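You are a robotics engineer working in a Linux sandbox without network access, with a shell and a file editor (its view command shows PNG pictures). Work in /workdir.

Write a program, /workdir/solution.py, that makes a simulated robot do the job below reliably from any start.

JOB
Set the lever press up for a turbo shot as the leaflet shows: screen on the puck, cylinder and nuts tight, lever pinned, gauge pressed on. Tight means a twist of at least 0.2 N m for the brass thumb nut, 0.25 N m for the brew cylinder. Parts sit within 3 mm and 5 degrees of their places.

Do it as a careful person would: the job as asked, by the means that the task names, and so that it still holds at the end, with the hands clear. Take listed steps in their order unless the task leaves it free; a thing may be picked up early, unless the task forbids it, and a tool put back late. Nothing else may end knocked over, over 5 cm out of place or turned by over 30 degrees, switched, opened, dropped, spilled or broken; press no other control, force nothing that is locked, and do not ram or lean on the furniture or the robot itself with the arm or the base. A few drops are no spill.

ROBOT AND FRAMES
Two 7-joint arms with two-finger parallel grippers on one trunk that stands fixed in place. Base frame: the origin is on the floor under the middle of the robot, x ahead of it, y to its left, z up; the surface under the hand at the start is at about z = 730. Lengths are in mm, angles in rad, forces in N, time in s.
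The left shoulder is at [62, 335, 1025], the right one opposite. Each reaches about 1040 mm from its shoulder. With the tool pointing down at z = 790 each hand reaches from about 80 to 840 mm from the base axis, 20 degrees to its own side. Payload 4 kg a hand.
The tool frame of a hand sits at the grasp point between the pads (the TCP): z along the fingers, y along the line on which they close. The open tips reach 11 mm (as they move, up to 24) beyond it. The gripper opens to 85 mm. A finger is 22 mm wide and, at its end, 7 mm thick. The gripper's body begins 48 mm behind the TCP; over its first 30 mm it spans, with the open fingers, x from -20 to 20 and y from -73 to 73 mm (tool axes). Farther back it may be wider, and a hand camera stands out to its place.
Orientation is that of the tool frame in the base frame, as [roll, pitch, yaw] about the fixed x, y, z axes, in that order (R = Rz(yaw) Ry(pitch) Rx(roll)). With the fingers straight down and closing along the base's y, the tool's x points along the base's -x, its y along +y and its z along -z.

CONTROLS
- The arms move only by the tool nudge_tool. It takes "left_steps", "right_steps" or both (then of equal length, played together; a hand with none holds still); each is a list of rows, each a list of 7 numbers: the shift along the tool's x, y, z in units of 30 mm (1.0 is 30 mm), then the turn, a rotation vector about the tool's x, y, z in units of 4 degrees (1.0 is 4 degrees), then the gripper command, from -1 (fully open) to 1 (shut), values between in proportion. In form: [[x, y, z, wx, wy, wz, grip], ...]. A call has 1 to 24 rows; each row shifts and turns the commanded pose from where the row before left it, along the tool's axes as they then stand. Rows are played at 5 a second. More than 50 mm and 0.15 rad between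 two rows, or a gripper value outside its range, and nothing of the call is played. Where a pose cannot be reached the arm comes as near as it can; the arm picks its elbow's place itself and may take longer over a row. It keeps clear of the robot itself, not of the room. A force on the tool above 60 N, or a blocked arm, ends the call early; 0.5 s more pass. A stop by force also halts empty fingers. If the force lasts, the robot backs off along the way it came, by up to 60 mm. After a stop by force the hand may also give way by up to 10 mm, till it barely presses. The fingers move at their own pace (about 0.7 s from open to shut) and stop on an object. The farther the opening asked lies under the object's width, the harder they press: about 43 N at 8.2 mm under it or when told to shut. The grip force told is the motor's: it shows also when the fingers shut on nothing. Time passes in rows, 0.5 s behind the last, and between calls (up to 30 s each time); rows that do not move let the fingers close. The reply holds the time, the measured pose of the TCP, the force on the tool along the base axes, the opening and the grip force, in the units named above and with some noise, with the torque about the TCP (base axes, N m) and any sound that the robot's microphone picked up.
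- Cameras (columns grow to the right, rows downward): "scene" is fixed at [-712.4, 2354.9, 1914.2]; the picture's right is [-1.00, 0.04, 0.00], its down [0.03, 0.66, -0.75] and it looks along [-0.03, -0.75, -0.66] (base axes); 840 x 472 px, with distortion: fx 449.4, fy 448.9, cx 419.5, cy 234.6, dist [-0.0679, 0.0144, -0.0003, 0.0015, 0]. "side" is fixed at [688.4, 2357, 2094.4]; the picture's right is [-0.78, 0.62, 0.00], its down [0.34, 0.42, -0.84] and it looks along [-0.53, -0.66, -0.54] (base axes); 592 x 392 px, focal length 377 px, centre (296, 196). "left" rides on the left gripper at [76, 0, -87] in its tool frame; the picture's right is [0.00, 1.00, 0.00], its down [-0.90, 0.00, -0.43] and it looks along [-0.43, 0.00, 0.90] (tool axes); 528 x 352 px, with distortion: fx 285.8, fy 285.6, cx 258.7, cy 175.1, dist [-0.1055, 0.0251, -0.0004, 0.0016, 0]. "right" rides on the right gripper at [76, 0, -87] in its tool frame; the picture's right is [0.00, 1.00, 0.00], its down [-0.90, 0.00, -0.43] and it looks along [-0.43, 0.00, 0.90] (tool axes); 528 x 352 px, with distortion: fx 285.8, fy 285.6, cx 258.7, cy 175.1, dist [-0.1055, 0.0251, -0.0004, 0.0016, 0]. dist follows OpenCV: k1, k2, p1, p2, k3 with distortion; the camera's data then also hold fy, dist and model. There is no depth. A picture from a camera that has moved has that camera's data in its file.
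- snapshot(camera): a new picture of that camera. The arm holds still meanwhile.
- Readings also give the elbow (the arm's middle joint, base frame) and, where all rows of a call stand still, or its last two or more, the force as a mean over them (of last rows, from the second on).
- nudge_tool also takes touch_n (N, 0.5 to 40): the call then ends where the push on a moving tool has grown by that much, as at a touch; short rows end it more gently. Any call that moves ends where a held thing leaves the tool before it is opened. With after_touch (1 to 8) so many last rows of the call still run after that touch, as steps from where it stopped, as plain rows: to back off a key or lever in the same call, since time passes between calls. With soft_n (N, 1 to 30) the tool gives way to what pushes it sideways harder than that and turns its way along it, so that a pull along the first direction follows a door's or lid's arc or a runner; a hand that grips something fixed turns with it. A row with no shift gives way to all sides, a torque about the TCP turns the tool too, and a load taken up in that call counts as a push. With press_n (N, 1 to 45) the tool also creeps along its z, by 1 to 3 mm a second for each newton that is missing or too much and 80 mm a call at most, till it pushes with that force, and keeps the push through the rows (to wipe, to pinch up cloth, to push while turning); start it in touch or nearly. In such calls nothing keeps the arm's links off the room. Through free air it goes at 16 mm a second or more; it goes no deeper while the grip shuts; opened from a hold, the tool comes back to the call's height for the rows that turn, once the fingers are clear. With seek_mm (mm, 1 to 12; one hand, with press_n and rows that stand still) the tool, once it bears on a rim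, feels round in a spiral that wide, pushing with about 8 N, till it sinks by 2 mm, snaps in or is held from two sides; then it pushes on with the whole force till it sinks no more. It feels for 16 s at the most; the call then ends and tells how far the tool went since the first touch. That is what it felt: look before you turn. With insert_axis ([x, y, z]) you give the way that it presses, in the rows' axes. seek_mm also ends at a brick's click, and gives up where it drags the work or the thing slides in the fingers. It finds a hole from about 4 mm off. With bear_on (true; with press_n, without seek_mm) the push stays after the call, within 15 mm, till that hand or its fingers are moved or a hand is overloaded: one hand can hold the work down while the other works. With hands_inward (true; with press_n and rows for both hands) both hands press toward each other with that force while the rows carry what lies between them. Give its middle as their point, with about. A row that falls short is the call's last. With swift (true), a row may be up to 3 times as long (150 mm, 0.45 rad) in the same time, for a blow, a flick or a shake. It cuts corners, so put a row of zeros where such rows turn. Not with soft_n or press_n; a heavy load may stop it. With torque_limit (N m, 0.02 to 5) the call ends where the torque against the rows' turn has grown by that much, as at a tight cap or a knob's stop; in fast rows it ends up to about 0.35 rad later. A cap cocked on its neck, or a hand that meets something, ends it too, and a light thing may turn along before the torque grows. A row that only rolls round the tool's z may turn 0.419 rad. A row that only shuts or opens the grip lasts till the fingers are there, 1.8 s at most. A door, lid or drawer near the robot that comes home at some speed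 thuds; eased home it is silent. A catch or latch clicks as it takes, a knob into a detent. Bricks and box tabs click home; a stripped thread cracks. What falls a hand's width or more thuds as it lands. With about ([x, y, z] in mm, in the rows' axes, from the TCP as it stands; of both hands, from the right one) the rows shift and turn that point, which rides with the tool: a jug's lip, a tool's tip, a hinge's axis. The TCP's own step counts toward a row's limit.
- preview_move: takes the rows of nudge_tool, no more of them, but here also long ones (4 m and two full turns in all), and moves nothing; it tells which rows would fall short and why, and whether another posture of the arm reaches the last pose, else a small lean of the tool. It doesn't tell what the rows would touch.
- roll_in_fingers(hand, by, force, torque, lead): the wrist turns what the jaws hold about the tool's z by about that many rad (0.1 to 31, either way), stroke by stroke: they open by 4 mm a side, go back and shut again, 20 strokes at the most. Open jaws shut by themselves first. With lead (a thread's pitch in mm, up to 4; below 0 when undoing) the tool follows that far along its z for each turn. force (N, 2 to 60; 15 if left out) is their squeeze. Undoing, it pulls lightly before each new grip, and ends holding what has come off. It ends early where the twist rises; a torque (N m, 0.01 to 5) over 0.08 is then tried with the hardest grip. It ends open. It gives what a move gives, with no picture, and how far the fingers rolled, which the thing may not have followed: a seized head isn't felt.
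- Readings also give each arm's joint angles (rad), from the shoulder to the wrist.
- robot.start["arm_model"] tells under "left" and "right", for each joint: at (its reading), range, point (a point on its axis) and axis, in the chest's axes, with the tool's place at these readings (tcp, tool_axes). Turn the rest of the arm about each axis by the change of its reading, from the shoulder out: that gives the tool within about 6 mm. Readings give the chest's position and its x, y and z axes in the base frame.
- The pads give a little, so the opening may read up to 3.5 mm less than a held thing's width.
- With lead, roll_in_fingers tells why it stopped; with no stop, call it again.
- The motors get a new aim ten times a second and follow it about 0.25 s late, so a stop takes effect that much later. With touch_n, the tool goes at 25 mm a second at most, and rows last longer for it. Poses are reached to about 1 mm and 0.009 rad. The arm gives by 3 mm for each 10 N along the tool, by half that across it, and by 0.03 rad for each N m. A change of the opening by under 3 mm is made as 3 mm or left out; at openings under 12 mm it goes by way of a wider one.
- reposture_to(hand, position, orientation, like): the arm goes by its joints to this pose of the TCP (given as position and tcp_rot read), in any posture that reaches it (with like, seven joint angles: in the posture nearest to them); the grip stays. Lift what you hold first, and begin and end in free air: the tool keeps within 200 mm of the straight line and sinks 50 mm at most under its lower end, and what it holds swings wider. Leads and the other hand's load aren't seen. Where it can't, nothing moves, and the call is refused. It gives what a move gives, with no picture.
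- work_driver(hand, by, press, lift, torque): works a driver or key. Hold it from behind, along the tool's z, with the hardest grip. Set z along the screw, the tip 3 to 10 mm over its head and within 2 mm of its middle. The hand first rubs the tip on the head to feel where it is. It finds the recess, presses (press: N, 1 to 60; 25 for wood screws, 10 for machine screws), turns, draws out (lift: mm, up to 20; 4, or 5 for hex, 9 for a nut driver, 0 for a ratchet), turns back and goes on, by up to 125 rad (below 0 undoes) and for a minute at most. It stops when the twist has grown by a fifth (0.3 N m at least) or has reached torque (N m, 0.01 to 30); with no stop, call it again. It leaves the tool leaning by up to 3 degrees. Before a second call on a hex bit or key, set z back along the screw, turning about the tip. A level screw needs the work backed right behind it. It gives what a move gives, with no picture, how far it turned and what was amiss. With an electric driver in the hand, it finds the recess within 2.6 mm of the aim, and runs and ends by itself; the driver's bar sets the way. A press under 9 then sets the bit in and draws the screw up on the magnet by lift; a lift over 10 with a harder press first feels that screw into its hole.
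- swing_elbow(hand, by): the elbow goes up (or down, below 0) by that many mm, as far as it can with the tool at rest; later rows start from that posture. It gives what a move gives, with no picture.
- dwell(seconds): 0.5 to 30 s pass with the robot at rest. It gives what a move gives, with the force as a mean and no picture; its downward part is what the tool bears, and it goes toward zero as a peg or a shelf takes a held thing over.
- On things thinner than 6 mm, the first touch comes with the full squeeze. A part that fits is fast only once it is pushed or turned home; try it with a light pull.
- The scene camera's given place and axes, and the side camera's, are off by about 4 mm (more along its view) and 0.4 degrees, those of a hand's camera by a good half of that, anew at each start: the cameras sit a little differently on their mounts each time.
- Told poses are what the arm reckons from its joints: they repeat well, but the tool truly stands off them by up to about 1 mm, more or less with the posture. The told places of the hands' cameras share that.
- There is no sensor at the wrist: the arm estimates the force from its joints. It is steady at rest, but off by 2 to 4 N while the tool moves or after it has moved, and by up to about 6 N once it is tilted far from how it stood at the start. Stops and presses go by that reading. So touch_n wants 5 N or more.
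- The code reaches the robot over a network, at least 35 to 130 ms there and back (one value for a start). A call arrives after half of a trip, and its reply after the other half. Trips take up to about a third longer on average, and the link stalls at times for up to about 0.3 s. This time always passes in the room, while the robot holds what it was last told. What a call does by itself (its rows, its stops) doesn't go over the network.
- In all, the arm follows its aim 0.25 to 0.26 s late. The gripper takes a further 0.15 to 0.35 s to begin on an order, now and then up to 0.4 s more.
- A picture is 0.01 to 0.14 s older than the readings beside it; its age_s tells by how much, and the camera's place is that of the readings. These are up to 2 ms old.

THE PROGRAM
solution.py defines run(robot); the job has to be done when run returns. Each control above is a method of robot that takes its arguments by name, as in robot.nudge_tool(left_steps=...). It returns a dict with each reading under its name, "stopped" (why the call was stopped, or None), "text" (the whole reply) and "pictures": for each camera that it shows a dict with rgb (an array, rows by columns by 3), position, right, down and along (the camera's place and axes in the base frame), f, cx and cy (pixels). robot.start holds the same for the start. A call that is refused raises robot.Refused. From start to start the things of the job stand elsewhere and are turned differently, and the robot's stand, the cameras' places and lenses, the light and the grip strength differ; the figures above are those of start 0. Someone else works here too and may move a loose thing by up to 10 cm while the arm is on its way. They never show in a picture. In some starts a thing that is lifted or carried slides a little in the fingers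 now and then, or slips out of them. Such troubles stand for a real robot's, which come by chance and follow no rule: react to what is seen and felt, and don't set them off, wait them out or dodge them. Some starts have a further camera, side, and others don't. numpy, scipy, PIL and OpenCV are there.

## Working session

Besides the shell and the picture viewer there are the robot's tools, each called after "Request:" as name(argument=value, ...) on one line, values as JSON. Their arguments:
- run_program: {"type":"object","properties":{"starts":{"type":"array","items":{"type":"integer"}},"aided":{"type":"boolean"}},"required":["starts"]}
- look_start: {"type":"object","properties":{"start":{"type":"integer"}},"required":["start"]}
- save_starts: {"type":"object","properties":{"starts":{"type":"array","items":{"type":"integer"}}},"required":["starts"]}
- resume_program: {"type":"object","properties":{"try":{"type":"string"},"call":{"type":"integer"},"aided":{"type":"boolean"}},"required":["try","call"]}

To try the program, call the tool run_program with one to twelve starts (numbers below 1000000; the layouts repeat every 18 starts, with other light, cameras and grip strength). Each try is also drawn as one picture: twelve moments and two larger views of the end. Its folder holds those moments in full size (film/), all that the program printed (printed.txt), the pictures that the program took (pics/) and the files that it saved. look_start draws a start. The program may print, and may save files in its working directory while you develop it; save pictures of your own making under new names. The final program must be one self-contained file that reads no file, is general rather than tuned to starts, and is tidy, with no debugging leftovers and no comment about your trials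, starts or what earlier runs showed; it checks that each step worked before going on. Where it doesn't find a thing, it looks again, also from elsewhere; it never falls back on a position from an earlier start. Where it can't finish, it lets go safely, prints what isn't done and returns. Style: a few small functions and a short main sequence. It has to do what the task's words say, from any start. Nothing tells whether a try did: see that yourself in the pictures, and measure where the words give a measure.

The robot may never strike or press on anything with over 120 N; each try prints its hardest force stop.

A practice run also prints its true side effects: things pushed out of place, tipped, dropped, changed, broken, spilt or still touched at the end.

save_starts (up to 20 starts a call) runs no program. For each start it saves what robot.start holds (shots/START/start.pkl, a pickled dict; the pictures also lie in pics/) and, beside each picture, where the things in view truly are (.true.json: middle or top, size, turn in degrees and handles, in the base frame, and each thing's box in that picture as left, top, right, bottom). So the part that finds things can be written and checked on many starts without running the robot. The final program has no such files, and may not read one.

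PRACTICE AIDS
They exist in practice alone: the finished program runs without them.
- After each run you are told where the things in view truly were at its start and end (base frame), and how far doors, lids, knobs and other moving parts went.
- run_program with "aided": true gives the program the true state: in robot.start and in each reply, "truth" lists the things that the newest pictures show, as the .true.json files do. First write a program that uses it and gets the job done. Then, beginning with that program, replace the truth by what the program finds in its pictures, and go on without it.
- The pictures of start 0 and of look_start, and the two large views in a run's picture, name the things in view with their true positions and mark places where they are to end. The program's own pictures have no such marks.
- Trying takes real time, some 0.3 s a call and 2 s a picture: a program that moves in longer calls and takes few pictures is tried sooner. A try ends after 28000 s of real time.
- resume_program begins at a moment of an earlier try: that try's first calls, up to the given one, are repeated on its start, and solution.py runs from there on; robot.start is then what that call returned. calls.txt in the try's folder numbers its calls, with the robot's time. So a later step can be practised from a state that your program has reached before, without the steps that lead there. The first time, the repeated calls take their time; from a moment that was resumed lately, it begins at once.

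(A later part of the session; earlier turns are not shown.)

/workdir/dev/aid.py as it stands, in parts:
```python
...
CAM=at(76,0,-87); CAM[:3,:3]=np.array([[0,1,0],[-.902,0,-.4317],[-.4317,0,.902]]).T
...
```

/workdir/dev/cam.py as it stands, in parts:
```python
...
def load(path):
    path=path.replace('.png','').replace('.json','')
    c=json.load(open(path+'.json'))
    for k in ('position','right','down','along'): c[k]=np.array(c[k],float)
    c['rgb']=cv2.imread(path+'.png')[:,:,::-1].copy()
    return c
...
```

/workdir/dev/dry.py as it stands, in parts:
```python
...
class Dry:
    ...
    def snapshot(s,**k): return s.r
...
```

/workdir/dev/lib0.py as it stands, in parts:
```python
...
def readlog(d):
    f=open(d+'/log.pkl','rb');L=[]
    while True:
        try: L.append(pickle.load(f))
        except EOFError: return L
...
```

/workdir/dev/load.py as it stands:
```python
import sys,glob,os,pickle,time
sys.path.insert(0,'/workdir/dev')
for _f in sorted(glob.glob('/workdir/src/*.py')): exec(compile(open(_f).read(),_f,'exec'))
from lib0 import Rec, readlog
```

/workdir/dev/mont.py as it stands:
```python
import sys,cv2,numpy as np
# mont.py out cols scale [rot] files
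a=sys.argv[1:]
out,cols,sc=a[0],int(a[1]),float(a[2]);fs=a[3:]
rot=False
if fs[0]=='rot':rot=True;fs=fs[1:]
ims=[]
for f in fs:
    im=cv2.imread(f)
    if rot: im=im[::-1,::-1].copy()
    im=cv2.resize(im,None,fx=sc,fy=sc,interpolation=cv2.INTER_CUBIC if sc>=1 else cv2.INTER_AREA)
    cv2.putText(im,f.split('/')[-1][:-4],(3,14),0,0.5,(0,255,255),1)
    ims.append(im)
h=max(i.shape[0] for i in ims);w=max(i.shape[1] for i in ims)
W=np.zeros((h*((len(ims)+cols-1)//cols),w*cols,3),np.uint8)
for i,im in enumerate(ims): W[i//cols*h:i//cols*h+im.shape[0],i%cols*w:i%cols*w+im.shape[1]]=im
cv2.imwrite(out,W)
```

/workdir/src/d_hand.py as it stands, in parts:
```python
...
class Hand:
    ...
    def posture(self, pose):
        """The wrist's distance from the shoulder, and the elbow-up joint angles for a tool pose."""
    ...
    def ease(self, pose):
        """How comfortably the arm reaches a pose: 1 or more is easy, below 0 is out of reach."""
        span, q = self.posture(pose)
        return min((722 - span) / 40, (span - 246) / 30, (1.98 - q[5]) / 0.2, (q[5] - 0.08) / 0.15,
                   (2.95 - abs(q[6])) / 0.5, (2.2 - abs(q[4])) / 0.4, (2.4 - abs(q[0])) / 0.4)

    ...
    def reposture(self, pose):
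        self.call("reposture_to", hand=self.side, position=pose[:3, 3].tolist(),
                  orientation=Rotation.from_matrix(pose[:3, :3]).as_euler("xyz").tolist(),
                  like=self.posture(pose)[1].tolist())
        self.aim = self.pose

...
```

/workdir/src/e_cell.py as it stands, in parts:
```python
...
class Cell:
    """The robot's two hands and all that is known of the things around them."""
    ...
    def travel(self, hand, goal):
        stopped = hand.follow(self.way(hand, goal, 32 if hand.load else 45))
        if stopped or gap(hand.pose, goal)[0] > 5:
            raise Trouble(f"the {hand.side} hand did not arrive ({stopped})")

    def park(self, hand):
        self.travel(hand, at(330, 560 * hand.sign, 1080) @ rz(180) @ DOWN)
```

Request:
resume_program(try="026_start71", call=204, aided=true)

```text
start 71: the program ran to its end; ended at 391 s after 34 calls; force stops 0; side effects: none; picture: runs/027_start71/film.png
truly, at the start (base frame, mm): press base middle [413.0, -92.0, 822.0], turned -91.0 degrees; slim scale middle [276.0, -29.0, 747.0], turned -30.0 degrees; shot glass middle [335.0, 234.0, 771.0], turned -43.0 degrees; walnut pillar middle [524.0, 281.0, 795.0], turned -91.0 degrees; walnut pillar middle [523.0, 219.0, 795.0], turned -91.0 degrees; red press bridge middle [432.0, 188.0, 805.0], turned -91.0 degrees; press portafilter middle [335.0, -265.0, 762.0], turned -91.0 degrees; tamped basket middle [290.0, -359.0, 752.0], turned -91.0 degrees; small puck screen middle [288.0, -451.0, 753.0], turned -91.0 degrees; press piston middle [388.0, -459.0, 783.0], turned -91.0 degrees; press lever middle [518.0, -308.0, 759.0], turned -91.0 degrees; hinge pin middle [226.0, 126.0, 738.0], turned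 -179.0 degrees; brass thumb nut middle [338.0, 114.0, 747.0], turned -30.0 degrees; brass thumb nut middle [557.0, -7.0, 747.0], turned -170.0 degrees; brew cylinder middle [390.0, -363.0, 768.0], turned -91.0 degrees; pressure gauge middle [324.0, -522.0, 742.0], turned -157.0 degrees
truly, at the end (base frame, mm): press base middle [413.0, -92.0, 822.0], turned -91.0 degrees; slim scale middle [410.0, -92.0, 775.0], turned -91.0 degrees; shot glass middle [418.0, -89.0, 814.0], turned -44.0 degrees; walnut pillar middle [423.0, 9.0, 819.0], turned -91.0 degrees; walnut pillar middle [419.0, -192.0, 819.0], turned -91.0 degrees; red press bridge middle [421.0, -92.0, 931.0], turned -91.0 degrees; press portafilter middle [367.0, -89.0, 886.0], turned -94.0 degrees; press piston middle [421.0, -92.0, 956.0], turned -45.0 degrees; press lever middle [422.0, -137.0, 979.0], turned -90.0 degrees; hinge pin middle [417.0, -38.0, 981.0], turned -90.0 degrees; brass thumb nut middle [338.0, 114.0, 747.0], turned -30.0 degrees; brass thumb nut middle [557.0, -7.0, 747.0], turned -170.0 degrees; brew cylinder middle [420.0, -92.0, 929.0], turned -27.0 degrees; pressure gauge middle [421.0, -92.0, 1002.0], turned -86.0 degrees; press parts board middle [401.0, -91.0, 746.0], turned -91.0 degrees; red towel middle [345.0, 500.0, 749.0], its own corners [[366.0, 522.0, 731.0], [409.0, 400.0, 732.0], [368.0, 393.0, 731.0], [245.0, 560.0, 731.0]], 32% lying open
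 p=[405.4 -38.  999.1] yaw=179 F=[ 0.3 -0.2  1.7] T=[-0.11  0.08 -0.08] w=30.3 g=0  
|r t=348 p=[ 423.5 -136.7  993.6] yaw=-92 F=[2.  0.8 1.1] T=[-0.19  0.36 -0.15] w=35.7 g=0  
   truth press lever [422.0, -137.0, 979.0] -90.0 2 [965.0, 993.0]
   truth hinge pin [418.0, -38.0, 981.0] -91.0 66 [971.0, 991.0]
plan gauge right 0.01 0.0s -59.99999999999999
grip gauge|r t=363 p=[ 325.2 -522.   762.3] yaw=-37 F=[0.6 1.4 5.9] T=[ 0.32  0.04 -0.2 ] w=40.5 g=40  
lifted|r t=364 p=[ 324.3 -522.3  819.8] yaw=-37 F=[-0.2  0.1 -0.6] T=[0.06 0.09 0.  ] w=40.5 g=40  
   truth pressure gauge [323.0, -521.0, 799.0] -157.0 4 [786.0, 812.0]
   sync gauge [-1.54 -0.94 -2.38] 5 -91.0
   truth press piston [421.0, -92.0, 956.0] -46.0 0 [913.0, 999.0]
   truth pressure gauge [420.0, -93.0, 1010.0] -90.0 4 [997.0, 1023.0]
touch dz 5.2|r t=374 p=[ 421.9  -91.9 1024.6] yaw=29 F=[ 0.  -1.4  1.7] T=[ 0.2   0.03 -0.08] w=40.5 g=39 STOP in row 6 (right hand): the force on the tool changed by as much as was asked; the  
   truth pressure gauge [421.0, -92.0, 1004.0] -90.0 4 [991.0, 1017.0]
press6|r t=376 p=[ 421.6  -91.8 1024.2] yaw=29 F=[ 0.2 -1.7  5.1] T=[ 0.14 -0.03 -0.11] w=40.5 g=39  
   truth pressure gauge [420.0, -92.0, 1003.0] -90.0 4 [991.0, 1016.0]
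press10|r t=378 p=[ 421.9  -91.7 1023.5] yaw=29 F=[ 0.8 -1.4  9.2] T=[ 0.03  0.08 -0.07] w=40.5 g=40  
   truth pressure gauge [421.0, -92.0, 1003.0] -90.0 4 [990.0, 1016.0]
press15|r t=381 p=[ 422.4  -91.7 1022.1] yaw=29 F=[ 1.  -2.7 13.9] T=[ 0.08  0.12 -0.01] w=40.5 g=40  heard: snap
   truth pressure gauge [421.0, -92.0, 1002.0] -90.0 4 [989.0, 1014.0]
press20|r t=383 p=[ 422.2  -91.5 1022.1] yaw=29 F=[ 1.  -3.  19.2] T=[ 0.02  0.15 -0.02] w=40.5 g=39  
   truth pressure gauge [421.0, -92.0, 1001.0] -90.0 3 [989.0, 1014.0]
press30|r t=385 p=[ 422.3  -91.  1021.1] yaw=29 F=[-0.5 -4.6 29.1] T=[ 0.18  0.2  -0.05] w=39.4 g=39  
   truth pressure gauge [422.0, -91.0, 1001.0] -90.0 0 [990.0, 1013.0]
press40|r t=387 p=[ 423.3  -90.6 1009.1] yaw=29 F=[-1.4 -4.8 37.5] T=[ 0.06  0.12 -0.1 ] w=39.1 g=36  
   truth pressure gauge [422.0, -91.0, 1001.0] -86.0 0 [990.0, 1013.0]
open|r t=390 p=[ 422.9  -90.9 1009.2] yaw=29 F=[ 0.4 -0.9  0.7] T=[ 0.11  0.08 -0.08] w=54.7 g=0  
   truth press piston [421.0, -92.0, 956.0] -45.0 0 [913.0, 999.0]
   truth press lever [422.0, -137.0, 979.0] -90.0 2 [965.0, 993.0]
   truth hinge pin [417.0, -38.0, 981.0] -90.0 66 [971.0, 991.0]
   truth pressure gauge [421.0, -92.0, 1002.0] -86.0 0 [991.0, 1013.0]
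```

```bash
cd /workdir; cat dev/bundle.py; python3 - <<'E'
import sys; sys.path.insert(0,'/workdir/dev')
from load import *
L=readlog('runs/027_start71')
for n,k,r in L:
    if 'snap' in r['text'] and n!='snapshot': print({a:b for a,b in r.items() if a not in('truth','text','pictures')}.keys(), r.get('heard'));break
p=[r for n,k,r in L if n=='snapshot'][0]['pictures']['left'];print({a:b for a,b in p.items() if a!='rgb'})
import glob
for s in range(0,18,2):
    st=pickle.load(open(f'shots/{s}/start.pkl','rb'));print(s,st['left_position'],st['right_position'],st['chest position'])
E
```

```text
from geo import *
def gripper(w):
    tip=np.interp(w,[0,15,30,45,58,72,85],[23.9,24.2,23.5,21.7,19.2,15.4,10.6]);o=[]
    for s in (1,-1):
        ys=lambda a,b:tuple(sorted((s*a,s*b)))
        o+=[block('k',(-13,13),ys(w/2-1.5,w/2+9),(tip-38,tip+2)),block('k',(-11,11),ys(w/2,w/2+15),(tip-40,tip-3)),block('k',(-21,21),ys(w/2-8,w/2+33),(tip-62,tip-33)),block('k',(-21,21),ys(0,75),(-90,-46))]
    return o
class Dims(dict):
    def __call__(s,n,v):
        return s.setdefault(n,float(v))
def outline(sol,T,v):
    eye=apply(inv(T),v.cam[:3,3]);o=[x.outline(eye) for x in sol]
    return np.vstack([a for a,b in o]),np.vstack([b for a,b in o])
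def match(sol,T,v,reach,others=(),thr=4):
    p,t=outline(sol,T,v);eye=apply(inv(T),v.cam[:3,3])
    W=apply(T,p);uv=v.proj(W);Q=apply(inv(v.cam),W)
    ok=(Q[:,2]>20)&(np.abs(Q[:,:2]/Q[:,2:]).max(1)<1.2)&(uv>reach+2).all(1)&(uv<[526-reach,350-reach]).all(1)
    idx=np.nonzero(ok)[0]
    if not len(idx): return idx,np.zeros((0,2)),np.zeros((0,2)),np.zeros(0),uv[idx]
    h=hidden([x for x in sol if x.paint!='glass'] or [disc('k',.1,0,.1)],p[idx],eye)
    w=v.read[v.h+'_opening'] if hasattr(v,'read') else 85
    h|=hidden(gripper(w),apply(inv(v.tool),W[idx]),v.mount[:3,3])
    for so,To in others: h|=hidden(so,apply(inv(To),W[idx]),apply(inv(To),v.cam[:3,3]))
    idx=idx[~h];uv=uv[idx]
    if not len(idx): return idx,np.zeros((0,2)),np.zeros((0,2)),np.zeros(0),uv
    d=unit(v.proj(apply(T,p[idx]+.2*t[idx]))-uv);n=np.c_[-d[:,1],d[:,0]]
    s=np.arange(-reach-1,reach+1.01,.5)
    prof=0
    for k in (-1,0,1):
        m=(uv[:,None]+n[:,None]*s[None,:,None]+k*d[:,None]).astype(np.float32)
        prof=prof+cv2.remap(v.f,m[...,0],m[...,1],cv2.INTER_LINEAR)/3
    g=np.linalg.norm(prof[:,2:]-prof[:,:-2],axis=2);s=s[1:-1]
    pk=(g[:,1:-1]>=g[:,2:])&(g[:,1:-1]>g[:,:-2])
    sc=pk*np.minimum(g[:,1:-1],25)*np.exp(-.5*(s[1:-1]/(.6*reach))**2)
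    j=sc.argmax(1)+1;r=np.arange(len(j));a,b,c=g[r,j-1],g[r,j],g[r,j+1]
    off=s[j]+.25*(a-c)/np.minimum(a-2*b+c,-1e-6)
    w=np.clip((b-thr)/12,0,1)*(sc.max(1)>0)
    off=np.where(w>0,off,0)
    return idx,uv+n*off[:,None],n,w,uv
def bundle(items,dims,mounts,free_dims=True,free_mount=True,reaches=(6,4,3,2,2),verbose=True,slop=0):
    # items: dict(model,T,views,sig(6),held(optional fn view->pose))
    for it in items: it['model'](dims); it.setdefault('T0',it['T'].copy())
    names=list(dims) if free_dims else []; d0=dict(dims)
    hs=list(mounts) if free_mount else []
    allv=list({id(v):v for it in items for v in it['views']}.values())
    for v in allv:
        if not hasattr(v,'tool0'): v.tool0=v.tool.copy(); v.e=np.zeros(3)
    def state(x):
        D=Dims(dims);D.update({n:dims[n]+x[i] for i,n in enumerate(names)});k=len(names)
        M={h:mounts[h].copy() for h in mounts}
        for h in hs: M[h]=mounts[h]+x[k:k+6];k+=6
        Ts=[]
        for it in items: Ts.append(it['T']@D6(x[k:k+6]));k+=6
        E=[v.e+(x[k+3*i:k+3*i+3] if slop else 0) for i,v in enumerate(allv)]
        for v,e in zip(allv,E): v.mount=CAM@D6(M[v.h]); v.tool=at(*e)@v.tool0
        return D,M,Ts,E
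    N=len(names)+6*len(hs)+6*len(items)+(3*len(allv) if slop else 0)
    W=lambda it,T,v:it['held'](v)@T if 'held' in it else T
    for reach in reaches:
        D,M,Ts,E=state(np.zeros(N));ms=[[match(it['model'](D),W(it,T,v),v,reach,it['occ'](v) if 'occ' in it else ()) for v in it['views']] for it,T in zip(items,Ts)]
        cache={}
        def res(x):
            D,M,Ts,E=state(x);r=[]
            for i,(it,T,mm) in enumerate(zip(items,Ts,ms)):
                key=(i,tuple(D[n] for n in it.setdefault('names',list((lambda q:(it['model'](q),q)[1])(Dims())))))
                if key not in cache: cache[key]=it['model'](D)
                sol=cache[key]
                for v,(idx,q,n,w,_) in zip(it['views'],mm):
                    Tw=W(it,T,v);k2=key+(id(v),)
                    if k2 not in cache: cache[k2]=outline(sol,W(it,items[i]['T'],v),v)[0]
                    p=cache[k2]
                    r.append(((v.proj(apply(Tw,p[np.minimum(idx,len(p)-1)]))-q)*n).sum(1))
            pr=[(D[n]-d0[n])/2 for n in names]
            for h in hs: pr+=list(M[h]/[2,2,2,.3,.3,.3])
            for it,T in zip(items,Ts):
                e=inv(it['T0'])@T;pr+=list(np.r_[e[:3,3],np.degrees(rotvec(e))]/it['sig'])
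            if slop: pr+=list(np.ravel(E)/slop)
            return np.concatenate(r+[pr]),len(pr)
        r0,npr=res(np.zeros(N));J=np.array([(res(np.eye(N)[i]*1e-4)[0]-r0)/1e-4 for i in range(N)]).T
        J[np.abs(J)>100]=0
        w0=np.concatenate([m[3] for mm in ms for m in mm]);x=np.zeros(N)
        for _ in range(6):
            r=r0+J@x;w=np.r_[w0/(1+(r[:-npr]/(.2*reach))**2)/2,np.ones(npr)]
            H=J.T@(J*w[:,None]);x=-np.linalg.solve(H,J.T@(w*r0))
        D,M,Ts,E=state(x);dims.update(D);mounts.update(M)
        for it,T in zip(items,Ts): it['T']=T
        for v,e in zip(allv,E): v.e=e
    sd=np.sqrt(np.diag(np.linalg.inv(H)))
    if verbose:
        print('med',np.median(np.abs(r[:-npr][w0>.5])).round(3),' '.join('%s=%.2f(%.1f)'%(n,dims[n],s) for n,s in zip(names,sd)))
        print(mounts)
        for it in items: print(it['model'].__name__,it['T'][:3,3],round(heading(it['T']),2),round(tilt(it['T']),2))
        if slop: print('slop',np.array(E).std(0))
def draw(v,things,size=420,reach=2):
    ms=[match(sol,T,v,reach) for sol,T in things]
    uv=np.vstack([m[4] for m in ms])
    if not len(uv): return np.zeros((size,size,3),np.uint8)
    lo,hi=uv.min(0)-8,uv.max(0)+8;sc=size/(hi-lo).max();c=(lo+hi)/2
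    A=np.array([[sc,0,size/2-sc*c[0]],[0,sc,size/2-sc*c[1]]])
    im=cv2.warpAffine(v.rgb[:,:,::-1].copy(),A,(size,size),flags=cv2.INTER_CUBIC)
    for m in ms:
        for p,w in zip(m[4],m[3]): cv2.circle(im,tuple(int(a*16) for a in A@[*p,1]),14,(0,255,0) if w>.3 else (255,0,255),-1,cv2.LINE_AA,4)
    cv2.putText(im,v.name,(3,14),0,.5,(0,255,255),1)
    return im
dict_keys(['stopped', 't', 'left_position', 'left_tcp_rot', 'left_force', 'left_mean force', 'left_ft_torque', 'left_opening', 'left_grip_force', 'left_joint angles', 'left_elbow', 'right_position', 'right_tcp_rot', 'right_force', 'right_mean force', 'right_ft_torque', 'right_opening', 'right_grip_force', 'right_joint angles', 'right_elbow', "right joints allow a turn about the tool's z of", 'chest position', 'chest axes', 'heard']) snap
{'position': array([ 332.2,  -37.7, 1126.9]), 'right': array([0.02, 1.  , 0.01]), 'down': array([ 0.91, -0.02,  0.41]), 'along': array([ 0.41,  0.  , -0.91]), 'f': 285.8, 'cx': 258.7, 'cy': 175.1, 'fy': 285.6, 'dist': array([-0.11,  0.03, -0.  ,  0.  ,  0.  ]), 'model': 'radial', 'age_s': 0.033}
0 [486.5, 395.4, 1012.7] [373.0, -48.7, 1064.4] [0.1, 0.1, 1024.8]
2 [373.9, 43.2, 1042.8] [461.1, -287.8, 1022.0] [-0.1, -0.2, 1024.9]
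4 [504.0, 203.2, 996.4] [424.3, -179.7, 1075.7] [0.1, -0.0, 1024.7]
6 [527.4, 130.2, 1032.0] [492.5, -230.0, 1030.6] [-0.2, -0.0, 1024.6]
8 [432.3, 156.2, 1074.9] [494.1, -226.5, 993.8] [0.1, 0.1, 1024.8]
10 [503.8, 202.5, 1022.2] [416.8, -194.0, 1082.5] [-0.2, 0.1, 1024.8]
12 [430.0, 161.0, 1080.5] [428.0, -166.9, 1062.3] [-0.1, 0.2, 1024.8]
14 [442.7, 124.2, 1080.5] [459.4, -290.4, 1017.7] [-0.1, 0.2, 1024.7]
16 [521.6, 242.0, 1028.5] [398.3, -228.5, 1096.4] [-0.0, -0.1, 1024.7]
```

```bash
cd /workdir; cat > solution.py <<'E'
import sys; sys.path.insert(0,'/workdir/dev')
from aid import *
def run(robot):
    robot=Rec(robot); c=Cell(robot); L,R=c.hands
    for h in (R,L): h.reposture(at(330,560*h.sign,1080)@rz(180)@DOWN)
    for h in (L,R):
        for x,y in ((270,375),(520,375),(520,125),(270,125)):
            C=at(x,y*h.sign,1110)@rz(-90)@rx(180)
            c.travel(h,C@inv(CAM)); robot.snapshot(camera=h.side)
        c.park(h)
E
python3 - <<'E'
import sys; sys.path.insert(0,'/workdir/dev')
from aid import *
class F: pass
r=F(); r.start=pickle.load(open('/workdir/shots/71/start.pkl','rb'))
c=Cell(r)
for h in c.hands:
  for x,y in ((270,375),(520,375),(520,125),(270,125)):
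    T=at(x,y*h.sign,1110)@rz(-90)@rx(180)@inv(CAM); print(T[:3,3],h.ease(T),h.posture(T))
E
```

```text
[239.01 375.   998.72] 0.5000167233421602 (np.float64(261.0005017002648), array([-0.78, -0.6 ,  0.  ,  2.47, -0.38,  0.97,  0.95]))
[489.01 375.   998.72] 3.295658302094512 (np.float64(391.55758540994634), array([-0.15,  0.08,  0.  ,  2.05, -0.12,  0.57,  0.24]))
[489.01 125.   998.72] 4.176027355183625 (np.float64(439.7923858959673), array([ 0.61,  0.21,  0.  ,  1.89,  0.39,  0.71, -0.86]))
[239.01 125.   998.72] 2.6172680463605658 (np.float64(328.9700015013374), array([ 1.35, -0.14,  0.  ,  2.26,  0.53,  0.99, -1.64]))
[ 239.01 -375.    998.72] 0.5023212924043567 (np.float64(261.0696387721307), array([-0.78, -0.59,  0.  ,  2.47, -0.38,  0.97,  0.95]))
[ 489.01 -375.    998.72] 3.294614556807082 (np.float64(391.6036111594145), array([-0.15,  0.08,  0.  ,  2.05, -0.12,  0.57,  0.24]))
[ 489.01 -125.    998.72] 4.173140151926179 (np.float64(439.6059465852275), array([ 0.61,  0.21,  0.  ,  1.89,  0.39,  0.71, -0.86]))
[ 239.01 -125.    998.72] 2.6182965516236854 (np.float64(328.72078773422714), array([ 1.35, -0.14,  0.  ,  2.26,  0.53,  0.99, -1.64]))
```

Request:
run_program(starts=[0,1,2,4], aided=true)

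```text
start 0: the program ran to its end; ended at 39 s after 20 calls; force stops 0; side effects: none; picture: runs/028_start0/film.png
truly, at the start (base frame, mm): press base middle [319.0, 152.0, 822.0], turned 176.0 degrees; slim scale middle [290.0, 287.0, 747.0], turned -90.0 degrees; shot glass middle [235.0, 443.0, 771.0], turned 159.0 degrees; walnut pillar middle [491.0, 476.0, 795.0], turned -90.0 degrees; walnut pillar middle [491.0, 414.0, 795.0], turned -90.0 degrees; red press bridge middle [401.0, 381.0, 805.0], turned -90.0 degrees; press portafilter middle [358.0, -57.0, 762.0], turned 70.0 degrees; tamped basket middle [266.0, -167.0, 752.0], turned -90.0 degrees; small puck screen middle [265.0, -259.0, 753.0], turned -90.0 degrees; press piston middle [502.0, -292.0, 783.0], turned 133.0 degrees; press lever middle [548.0, -64.0, 748.0], turned 119.0 degrees; hinge pin middle [260.0, 43.0, 751.0], turned -90.0 degrees; brass thumb nut middle [518.0, 367.0, 747.0], turned 72.0 degrees; brass thumb nut middle [525.0, 158.0, 747.0], turned -66.0 degrees; brew cylinder middle [366.0, -170.0, 768.0], turned -90.0 degrees; pressure gauge middle [505.0, -211.0, 751.0], turned -115.0 degrees
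truly, at the end (base frame, mm): press base middle [319.0, 152.0, 822.0], turned 176.0 degrees; slim scale middle [290.0, 287.0, 747.0], turned -90.0 degrees; shot glass middle [235.0, 443.0, 771.0], turned 159.0 degrees; walnut pillar middle [491.0, 476.0, 795.0], turned -90.0 degrees; walnut pillar middle [491.0, 414.0, 795.0], turned -90.0 degrees; red press bridge middle [401.0, 381.0, 805.0], turned -90.0 degrees; press portafilter middle [358.0, -57.0, 762.0], turned 70.0 degrees; tamped basket middle [266.0, -167.0, 752.0], turned -90.0 degrees; small puck screen middle [265.0, -259.0, 753.0], turned -90.0 degrees; press piston middle [502.0, -292.0, 783.0], turned 133.0 degrees; press lever middle [548.0, -64.0, 748.0], turned 119.0 degrees; hinge pin middle [260.0, 43.0, 751.0], turned -90.0 degrees; brass thumb nut middle [518.0, 367.0, 747.0], turned 72.0 degrees; brass thumb nut middle [525.0, 158.0, 747.0], turned -66.0 degrees; brew cylinder middle [366.0, -170.0, 768.0], turned -90.0 degrees; pressure gauge middle [505.0, -211.0, 751.0], turned -115.0 degrees

start 1: the program ran to its end; ended at 38 s after 20 calls; force stops 0; side effects: none; picture: runs/028_start1/film.png
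truly, at the start (base frame, mm): press base middle [462.0, 5.0, 822.0], turned -90.0 degrees; slim scale middle [365.0, 190.0, 747.0], turned -90.0 degrees; shot glass middle [314.0, 276.0, 771.0], turned 57.0 degrees; walnut pillar middle [565.0, 380.0, 795.0], turned -90.0 degrees; walnut pillar middle [565.0, 318.0, 795.0], turned -90.0 degrees; red press bridge middle [475.0, 285.0, 805.0], turned -90.0 degrees; press portafilter middle [388.0, -170.0, 762.0], turned -90.0 degrees; tamped basket middle [345.0, -265.0, 752.0], turned -90.0 degrees; small puck screen middle [345.0, -357.0, 753.0], turned -90.0 degrees; press piston middle [352.0, -439.0, 777.0], turned 70.0 degrees; press lever middle [572.0, -209.0, 759.0], turned -90.0 degrees; hinge pin middle [295.0, 43.0, 748.0], turned -21.0 degrees; brass thumb nut middle [491.0, 432.0, 744.0], turned -145.0 degrees; brass thumb nut middle [585.0, 9.0, 747.0], turned -103.0 degrees; brew cylinder middle [503.0, -289.0, 768.0], turned -176.0 degrees; pressure gauge middle [548.0, -425.0, 746.0], turned -170.0 degrees
truly, at the end (base frame, mm): press base middle [462.0, 5.0, 822.0], turned -90.0 degrees; slim scale middle [365.0, 190.0, 747.0], turned -90.0 degrees; shot glass middle [314.0, 276.0, 771.0], turned 57.0 degrees; walnut pillar middle [565.0, 380.0, 795.0], turned -90.0 degrees; walnut pillar middle [565.0, 318.0, 795.0], turned -90.0 degrees; red press bridge middle [475.0, 285.0, 805.0], turned -90.0 degrees; press portafilter middle [388.0, -170.0, 762.0], turned -90.0 degrees; tamped basket middle [345.0, -265.0, 752.0], turned -90.0 degrees; small puck screen middle [345.0, -357.0, 753.0], turned -90.0 degrees; press piston middle [352.0, -439.0, 777.0], turned 70.0 degrees; press lever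 middle [572.0, -209.0, 759.0], turned -90.0 degrees; hinge pin middle [295.0, 43.0, 748.0], turned -21.0 degrees; brass thumb nut middle [491.0, 432.0, 744.0], turned -145.0 degrees; brew cylinder middle [503.0, -289.0, 768.0], turned -176.0 degrees; pressure gauge middle [548.0, -425.0, 746.0], turned -170.0 degrees; red towel middle [395.0, 600.0, 749.0], its own corners [[416.0, 623.0, 731.0], [459.0, 500.0, 732.0], [418.0, 493.0, 731.0], [295.0, 660.0, 731.0]], 32% lying open

start 2: the program ran to its end; ended at 36 s after 20 calls; force stops 0; side effects: none; picture: runs/028_start2/film.png
truly, at the start (base frame, mm): press base middle [450.0, -52.0, 822.0], turned -88.0 degrees; slim scale middle [347.0, 130.0, 747.0], turned -88.0 degrees; shot glass middle [341.0, 320.0, 771.0], turned -178.0 degrees; walnut pillar middle [541.0, 326.0, 795.0], turned -88.0 degrees; walnut pillar middle [543.0, 264.0, 795.0], turned -88.0 degrees; red press bridge middle [454.0, 228.0, 805.0], turned -88.0 degrees; press portafilter middle [381.0, -230.0, 762.0], turned -88.0 degrees; tamped basket middle [302.0, -344.0, 752.0], turned -172.0 degrees; small puck screen middle [344.0, -418.0, 753.0], turned -88.0 degrees; press piston middle [480.0, -552.0, 748.0], turned -93.0 degrees; press lever middle [566.0, -263.0, 759.0], turned -88.0 degrees; hinge pin middle [336.0, 40.0, 748.0], turned 109.0 degrees; brass thumb nut middle [583.0, 214.0, 747.0], turned -148.0 degrees; brass thumb nut middle [335.0, -139.0, 747.0], turned 36.0 degrees; brew cylinder middle [441.0, -325.0, 768.0], turned -88.0 degrees; pressure gauge middle [498.0, -399.0, 751.0], turned 156.0 degrees
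truly, at the end (base frame, mm): press base middle [450.0, -52.0, 822.0], turned -88.0 degrees; slim scale middle [347.0, 130.0, 747.0], turned -88.0 degrees; shot glass middle [341.0, 320.0, 771.0], turned -178.0 degrees; walnut pillar middle [541.0, 326.0, 795.0], turned -88.0 degrees; walnut pillar middle [543.0, 264.0, 795.0], turned -88.0 degrees; red press bridge middle [454.0, 228.0, 805.0], turned -88.0 degrees; press portafilter middle [381.0, -230.0, 762.0], turned -88.0 degrees; tamped basket middle [302.0, -344.0, 752.0], turned -172.0 degrees; small puck screen middle [344.0, -418.0, 753.0], turned -88.0 degrees; press piston middle [480.0, -552.0, 748.0], turned -93.0 degrees; press lever middle [566.0, -263.0, 759.0], turned -88.0 degrees; hinge pin middle [336.0, 40.0, 748.0], turned 109.0 degrees; brass thumb nut middle [335.0, -139.0, 747.0], turned 36.0 degrees; brew cylinder middle [441.0, -325.0, 768.0], turned -88.0 degrees; pressure gauge middle [498.0, -399.0, 751.0], turned 156.0 degrees; red towel middle [395.0, 550.0, 749.0], its own corners [[416.0, 573.0, 731.0], [459.0, 450.0, 732.0], [418.0, 443.0, 731.0], [295.0, 610.0, 731.0]], 32% lying open

start 4: the program ran to its end; ended at 35 s after 20 calls; force stops 0; side effects: none; picture: runs/028_start4/film.png
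truly, at the start (base frame, mm): press base middle [409.0, 3.0, 822.0], turned -90.0 degrees; slim scale middle [267.0, 175.0, 747.0], turned -64.0 degrees; shot glass middle [263.0, 377.0, 771.0], turned 82.0 degrees; walnut pillar middle [512.0, 378.0, 795.0], turned -90.0 degrees; walnut pillar middle [512.0, 316.0, 795.0], turned -90.0 degrees; red press bridge middle [393.0, 320.0, 803.0], turned 97.0 degrees; press portafilter middle [334.0, -172.0, 762.0], turned -90.0 degrees; tamped basket middle [291.0, -267.0, 752.0], turned -90.0 degrees; small puck screen middle [291.0, -359.0, 753.0], turned -90.0 degrees; press piston middle [456.0, -441.0, 777.0], turned 179.0 degrees; press lever middle [551.0, -213.0, 753.0], turned -68.0 degrees; hinge pin middle [550.0, -84.0, 748.0], turned -88.0 degrees; brass thumb nut middle [527.0, 432.0, 743.0], turned 85.0 degrees; brass thumb nut middle [555.0, -30.0, 747.0], turned 79.0 degrees; brew cylinder middle [391.0, -269.0, 768.0], turned -90.0 degrees; pressure gauge middle [506.0, -369.0, 751.0], turned -90.0 degrees
truly, at the end (base frame, mm): press base middle [409.0, 3.0, 822.0], turned -90.0 degrees; slim scale middle [267.0, 175.0, 747.0], turned -64.0 degrees; shot glass middle [263.0, 377.0, 771.0], turned 82.0 degrees; walnut pillar middle [512.0, 378.0, 795.0], turned -90.0 degrees; walnut pillar middle [512.0, 316.0, 795.0], turned -90.0 degrees; red press bridge middle [393.0, 320.0, 803.0], turned 97.0 degrees; press portafilter middle [334.0, -172.0, 762.0], turned -90.0 degrees; tamped basket middle [291.0, -267.0, 752.0], turned -90.0 degrees; small puck screen middle [291.0, -359.0, 753.0], turned -90.0 degrees; press piston middle [456.0, -441.0, 777.0], turned 179.0 degrees; press lever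 middle [551.0, -213.0, 753.0], turned -68.0 degrees; brass thumb nut middle [527.0, 432.0, 743.0], turned 85.0 degrees; brew cylinder middle [391.0, -269.0, 768.0], turned -90.0 degrees; pressure gauge middle [506.0, -369.0, 751.0], turned -90.0 degrees; red towel middle [345.0, 600.0, 749.0], its own corners [[366.0, 622.0, 731.0], [409.0, 500.0, 732.0], [368.0, 493.0, 731.0], [245.0, 660.0, 731.0]], 32% lying open; cream tray middle [610.0, 620.0, 745.0], turned 0.0 degrees
```

```bash
cd /workdir; ls runs | tail -4; python3 dev/mont.py v/a.png 4 0.9 $(ls runs/028_start0/pics/*.png | tail -8) $(ls runs/030_start2/pics/*.png | tail -8)
```

```text
028_start0
028_start1
028_start2
028_start4ls: cannot access 'runs/030_start2/pics/*.png': No such file or directory
```

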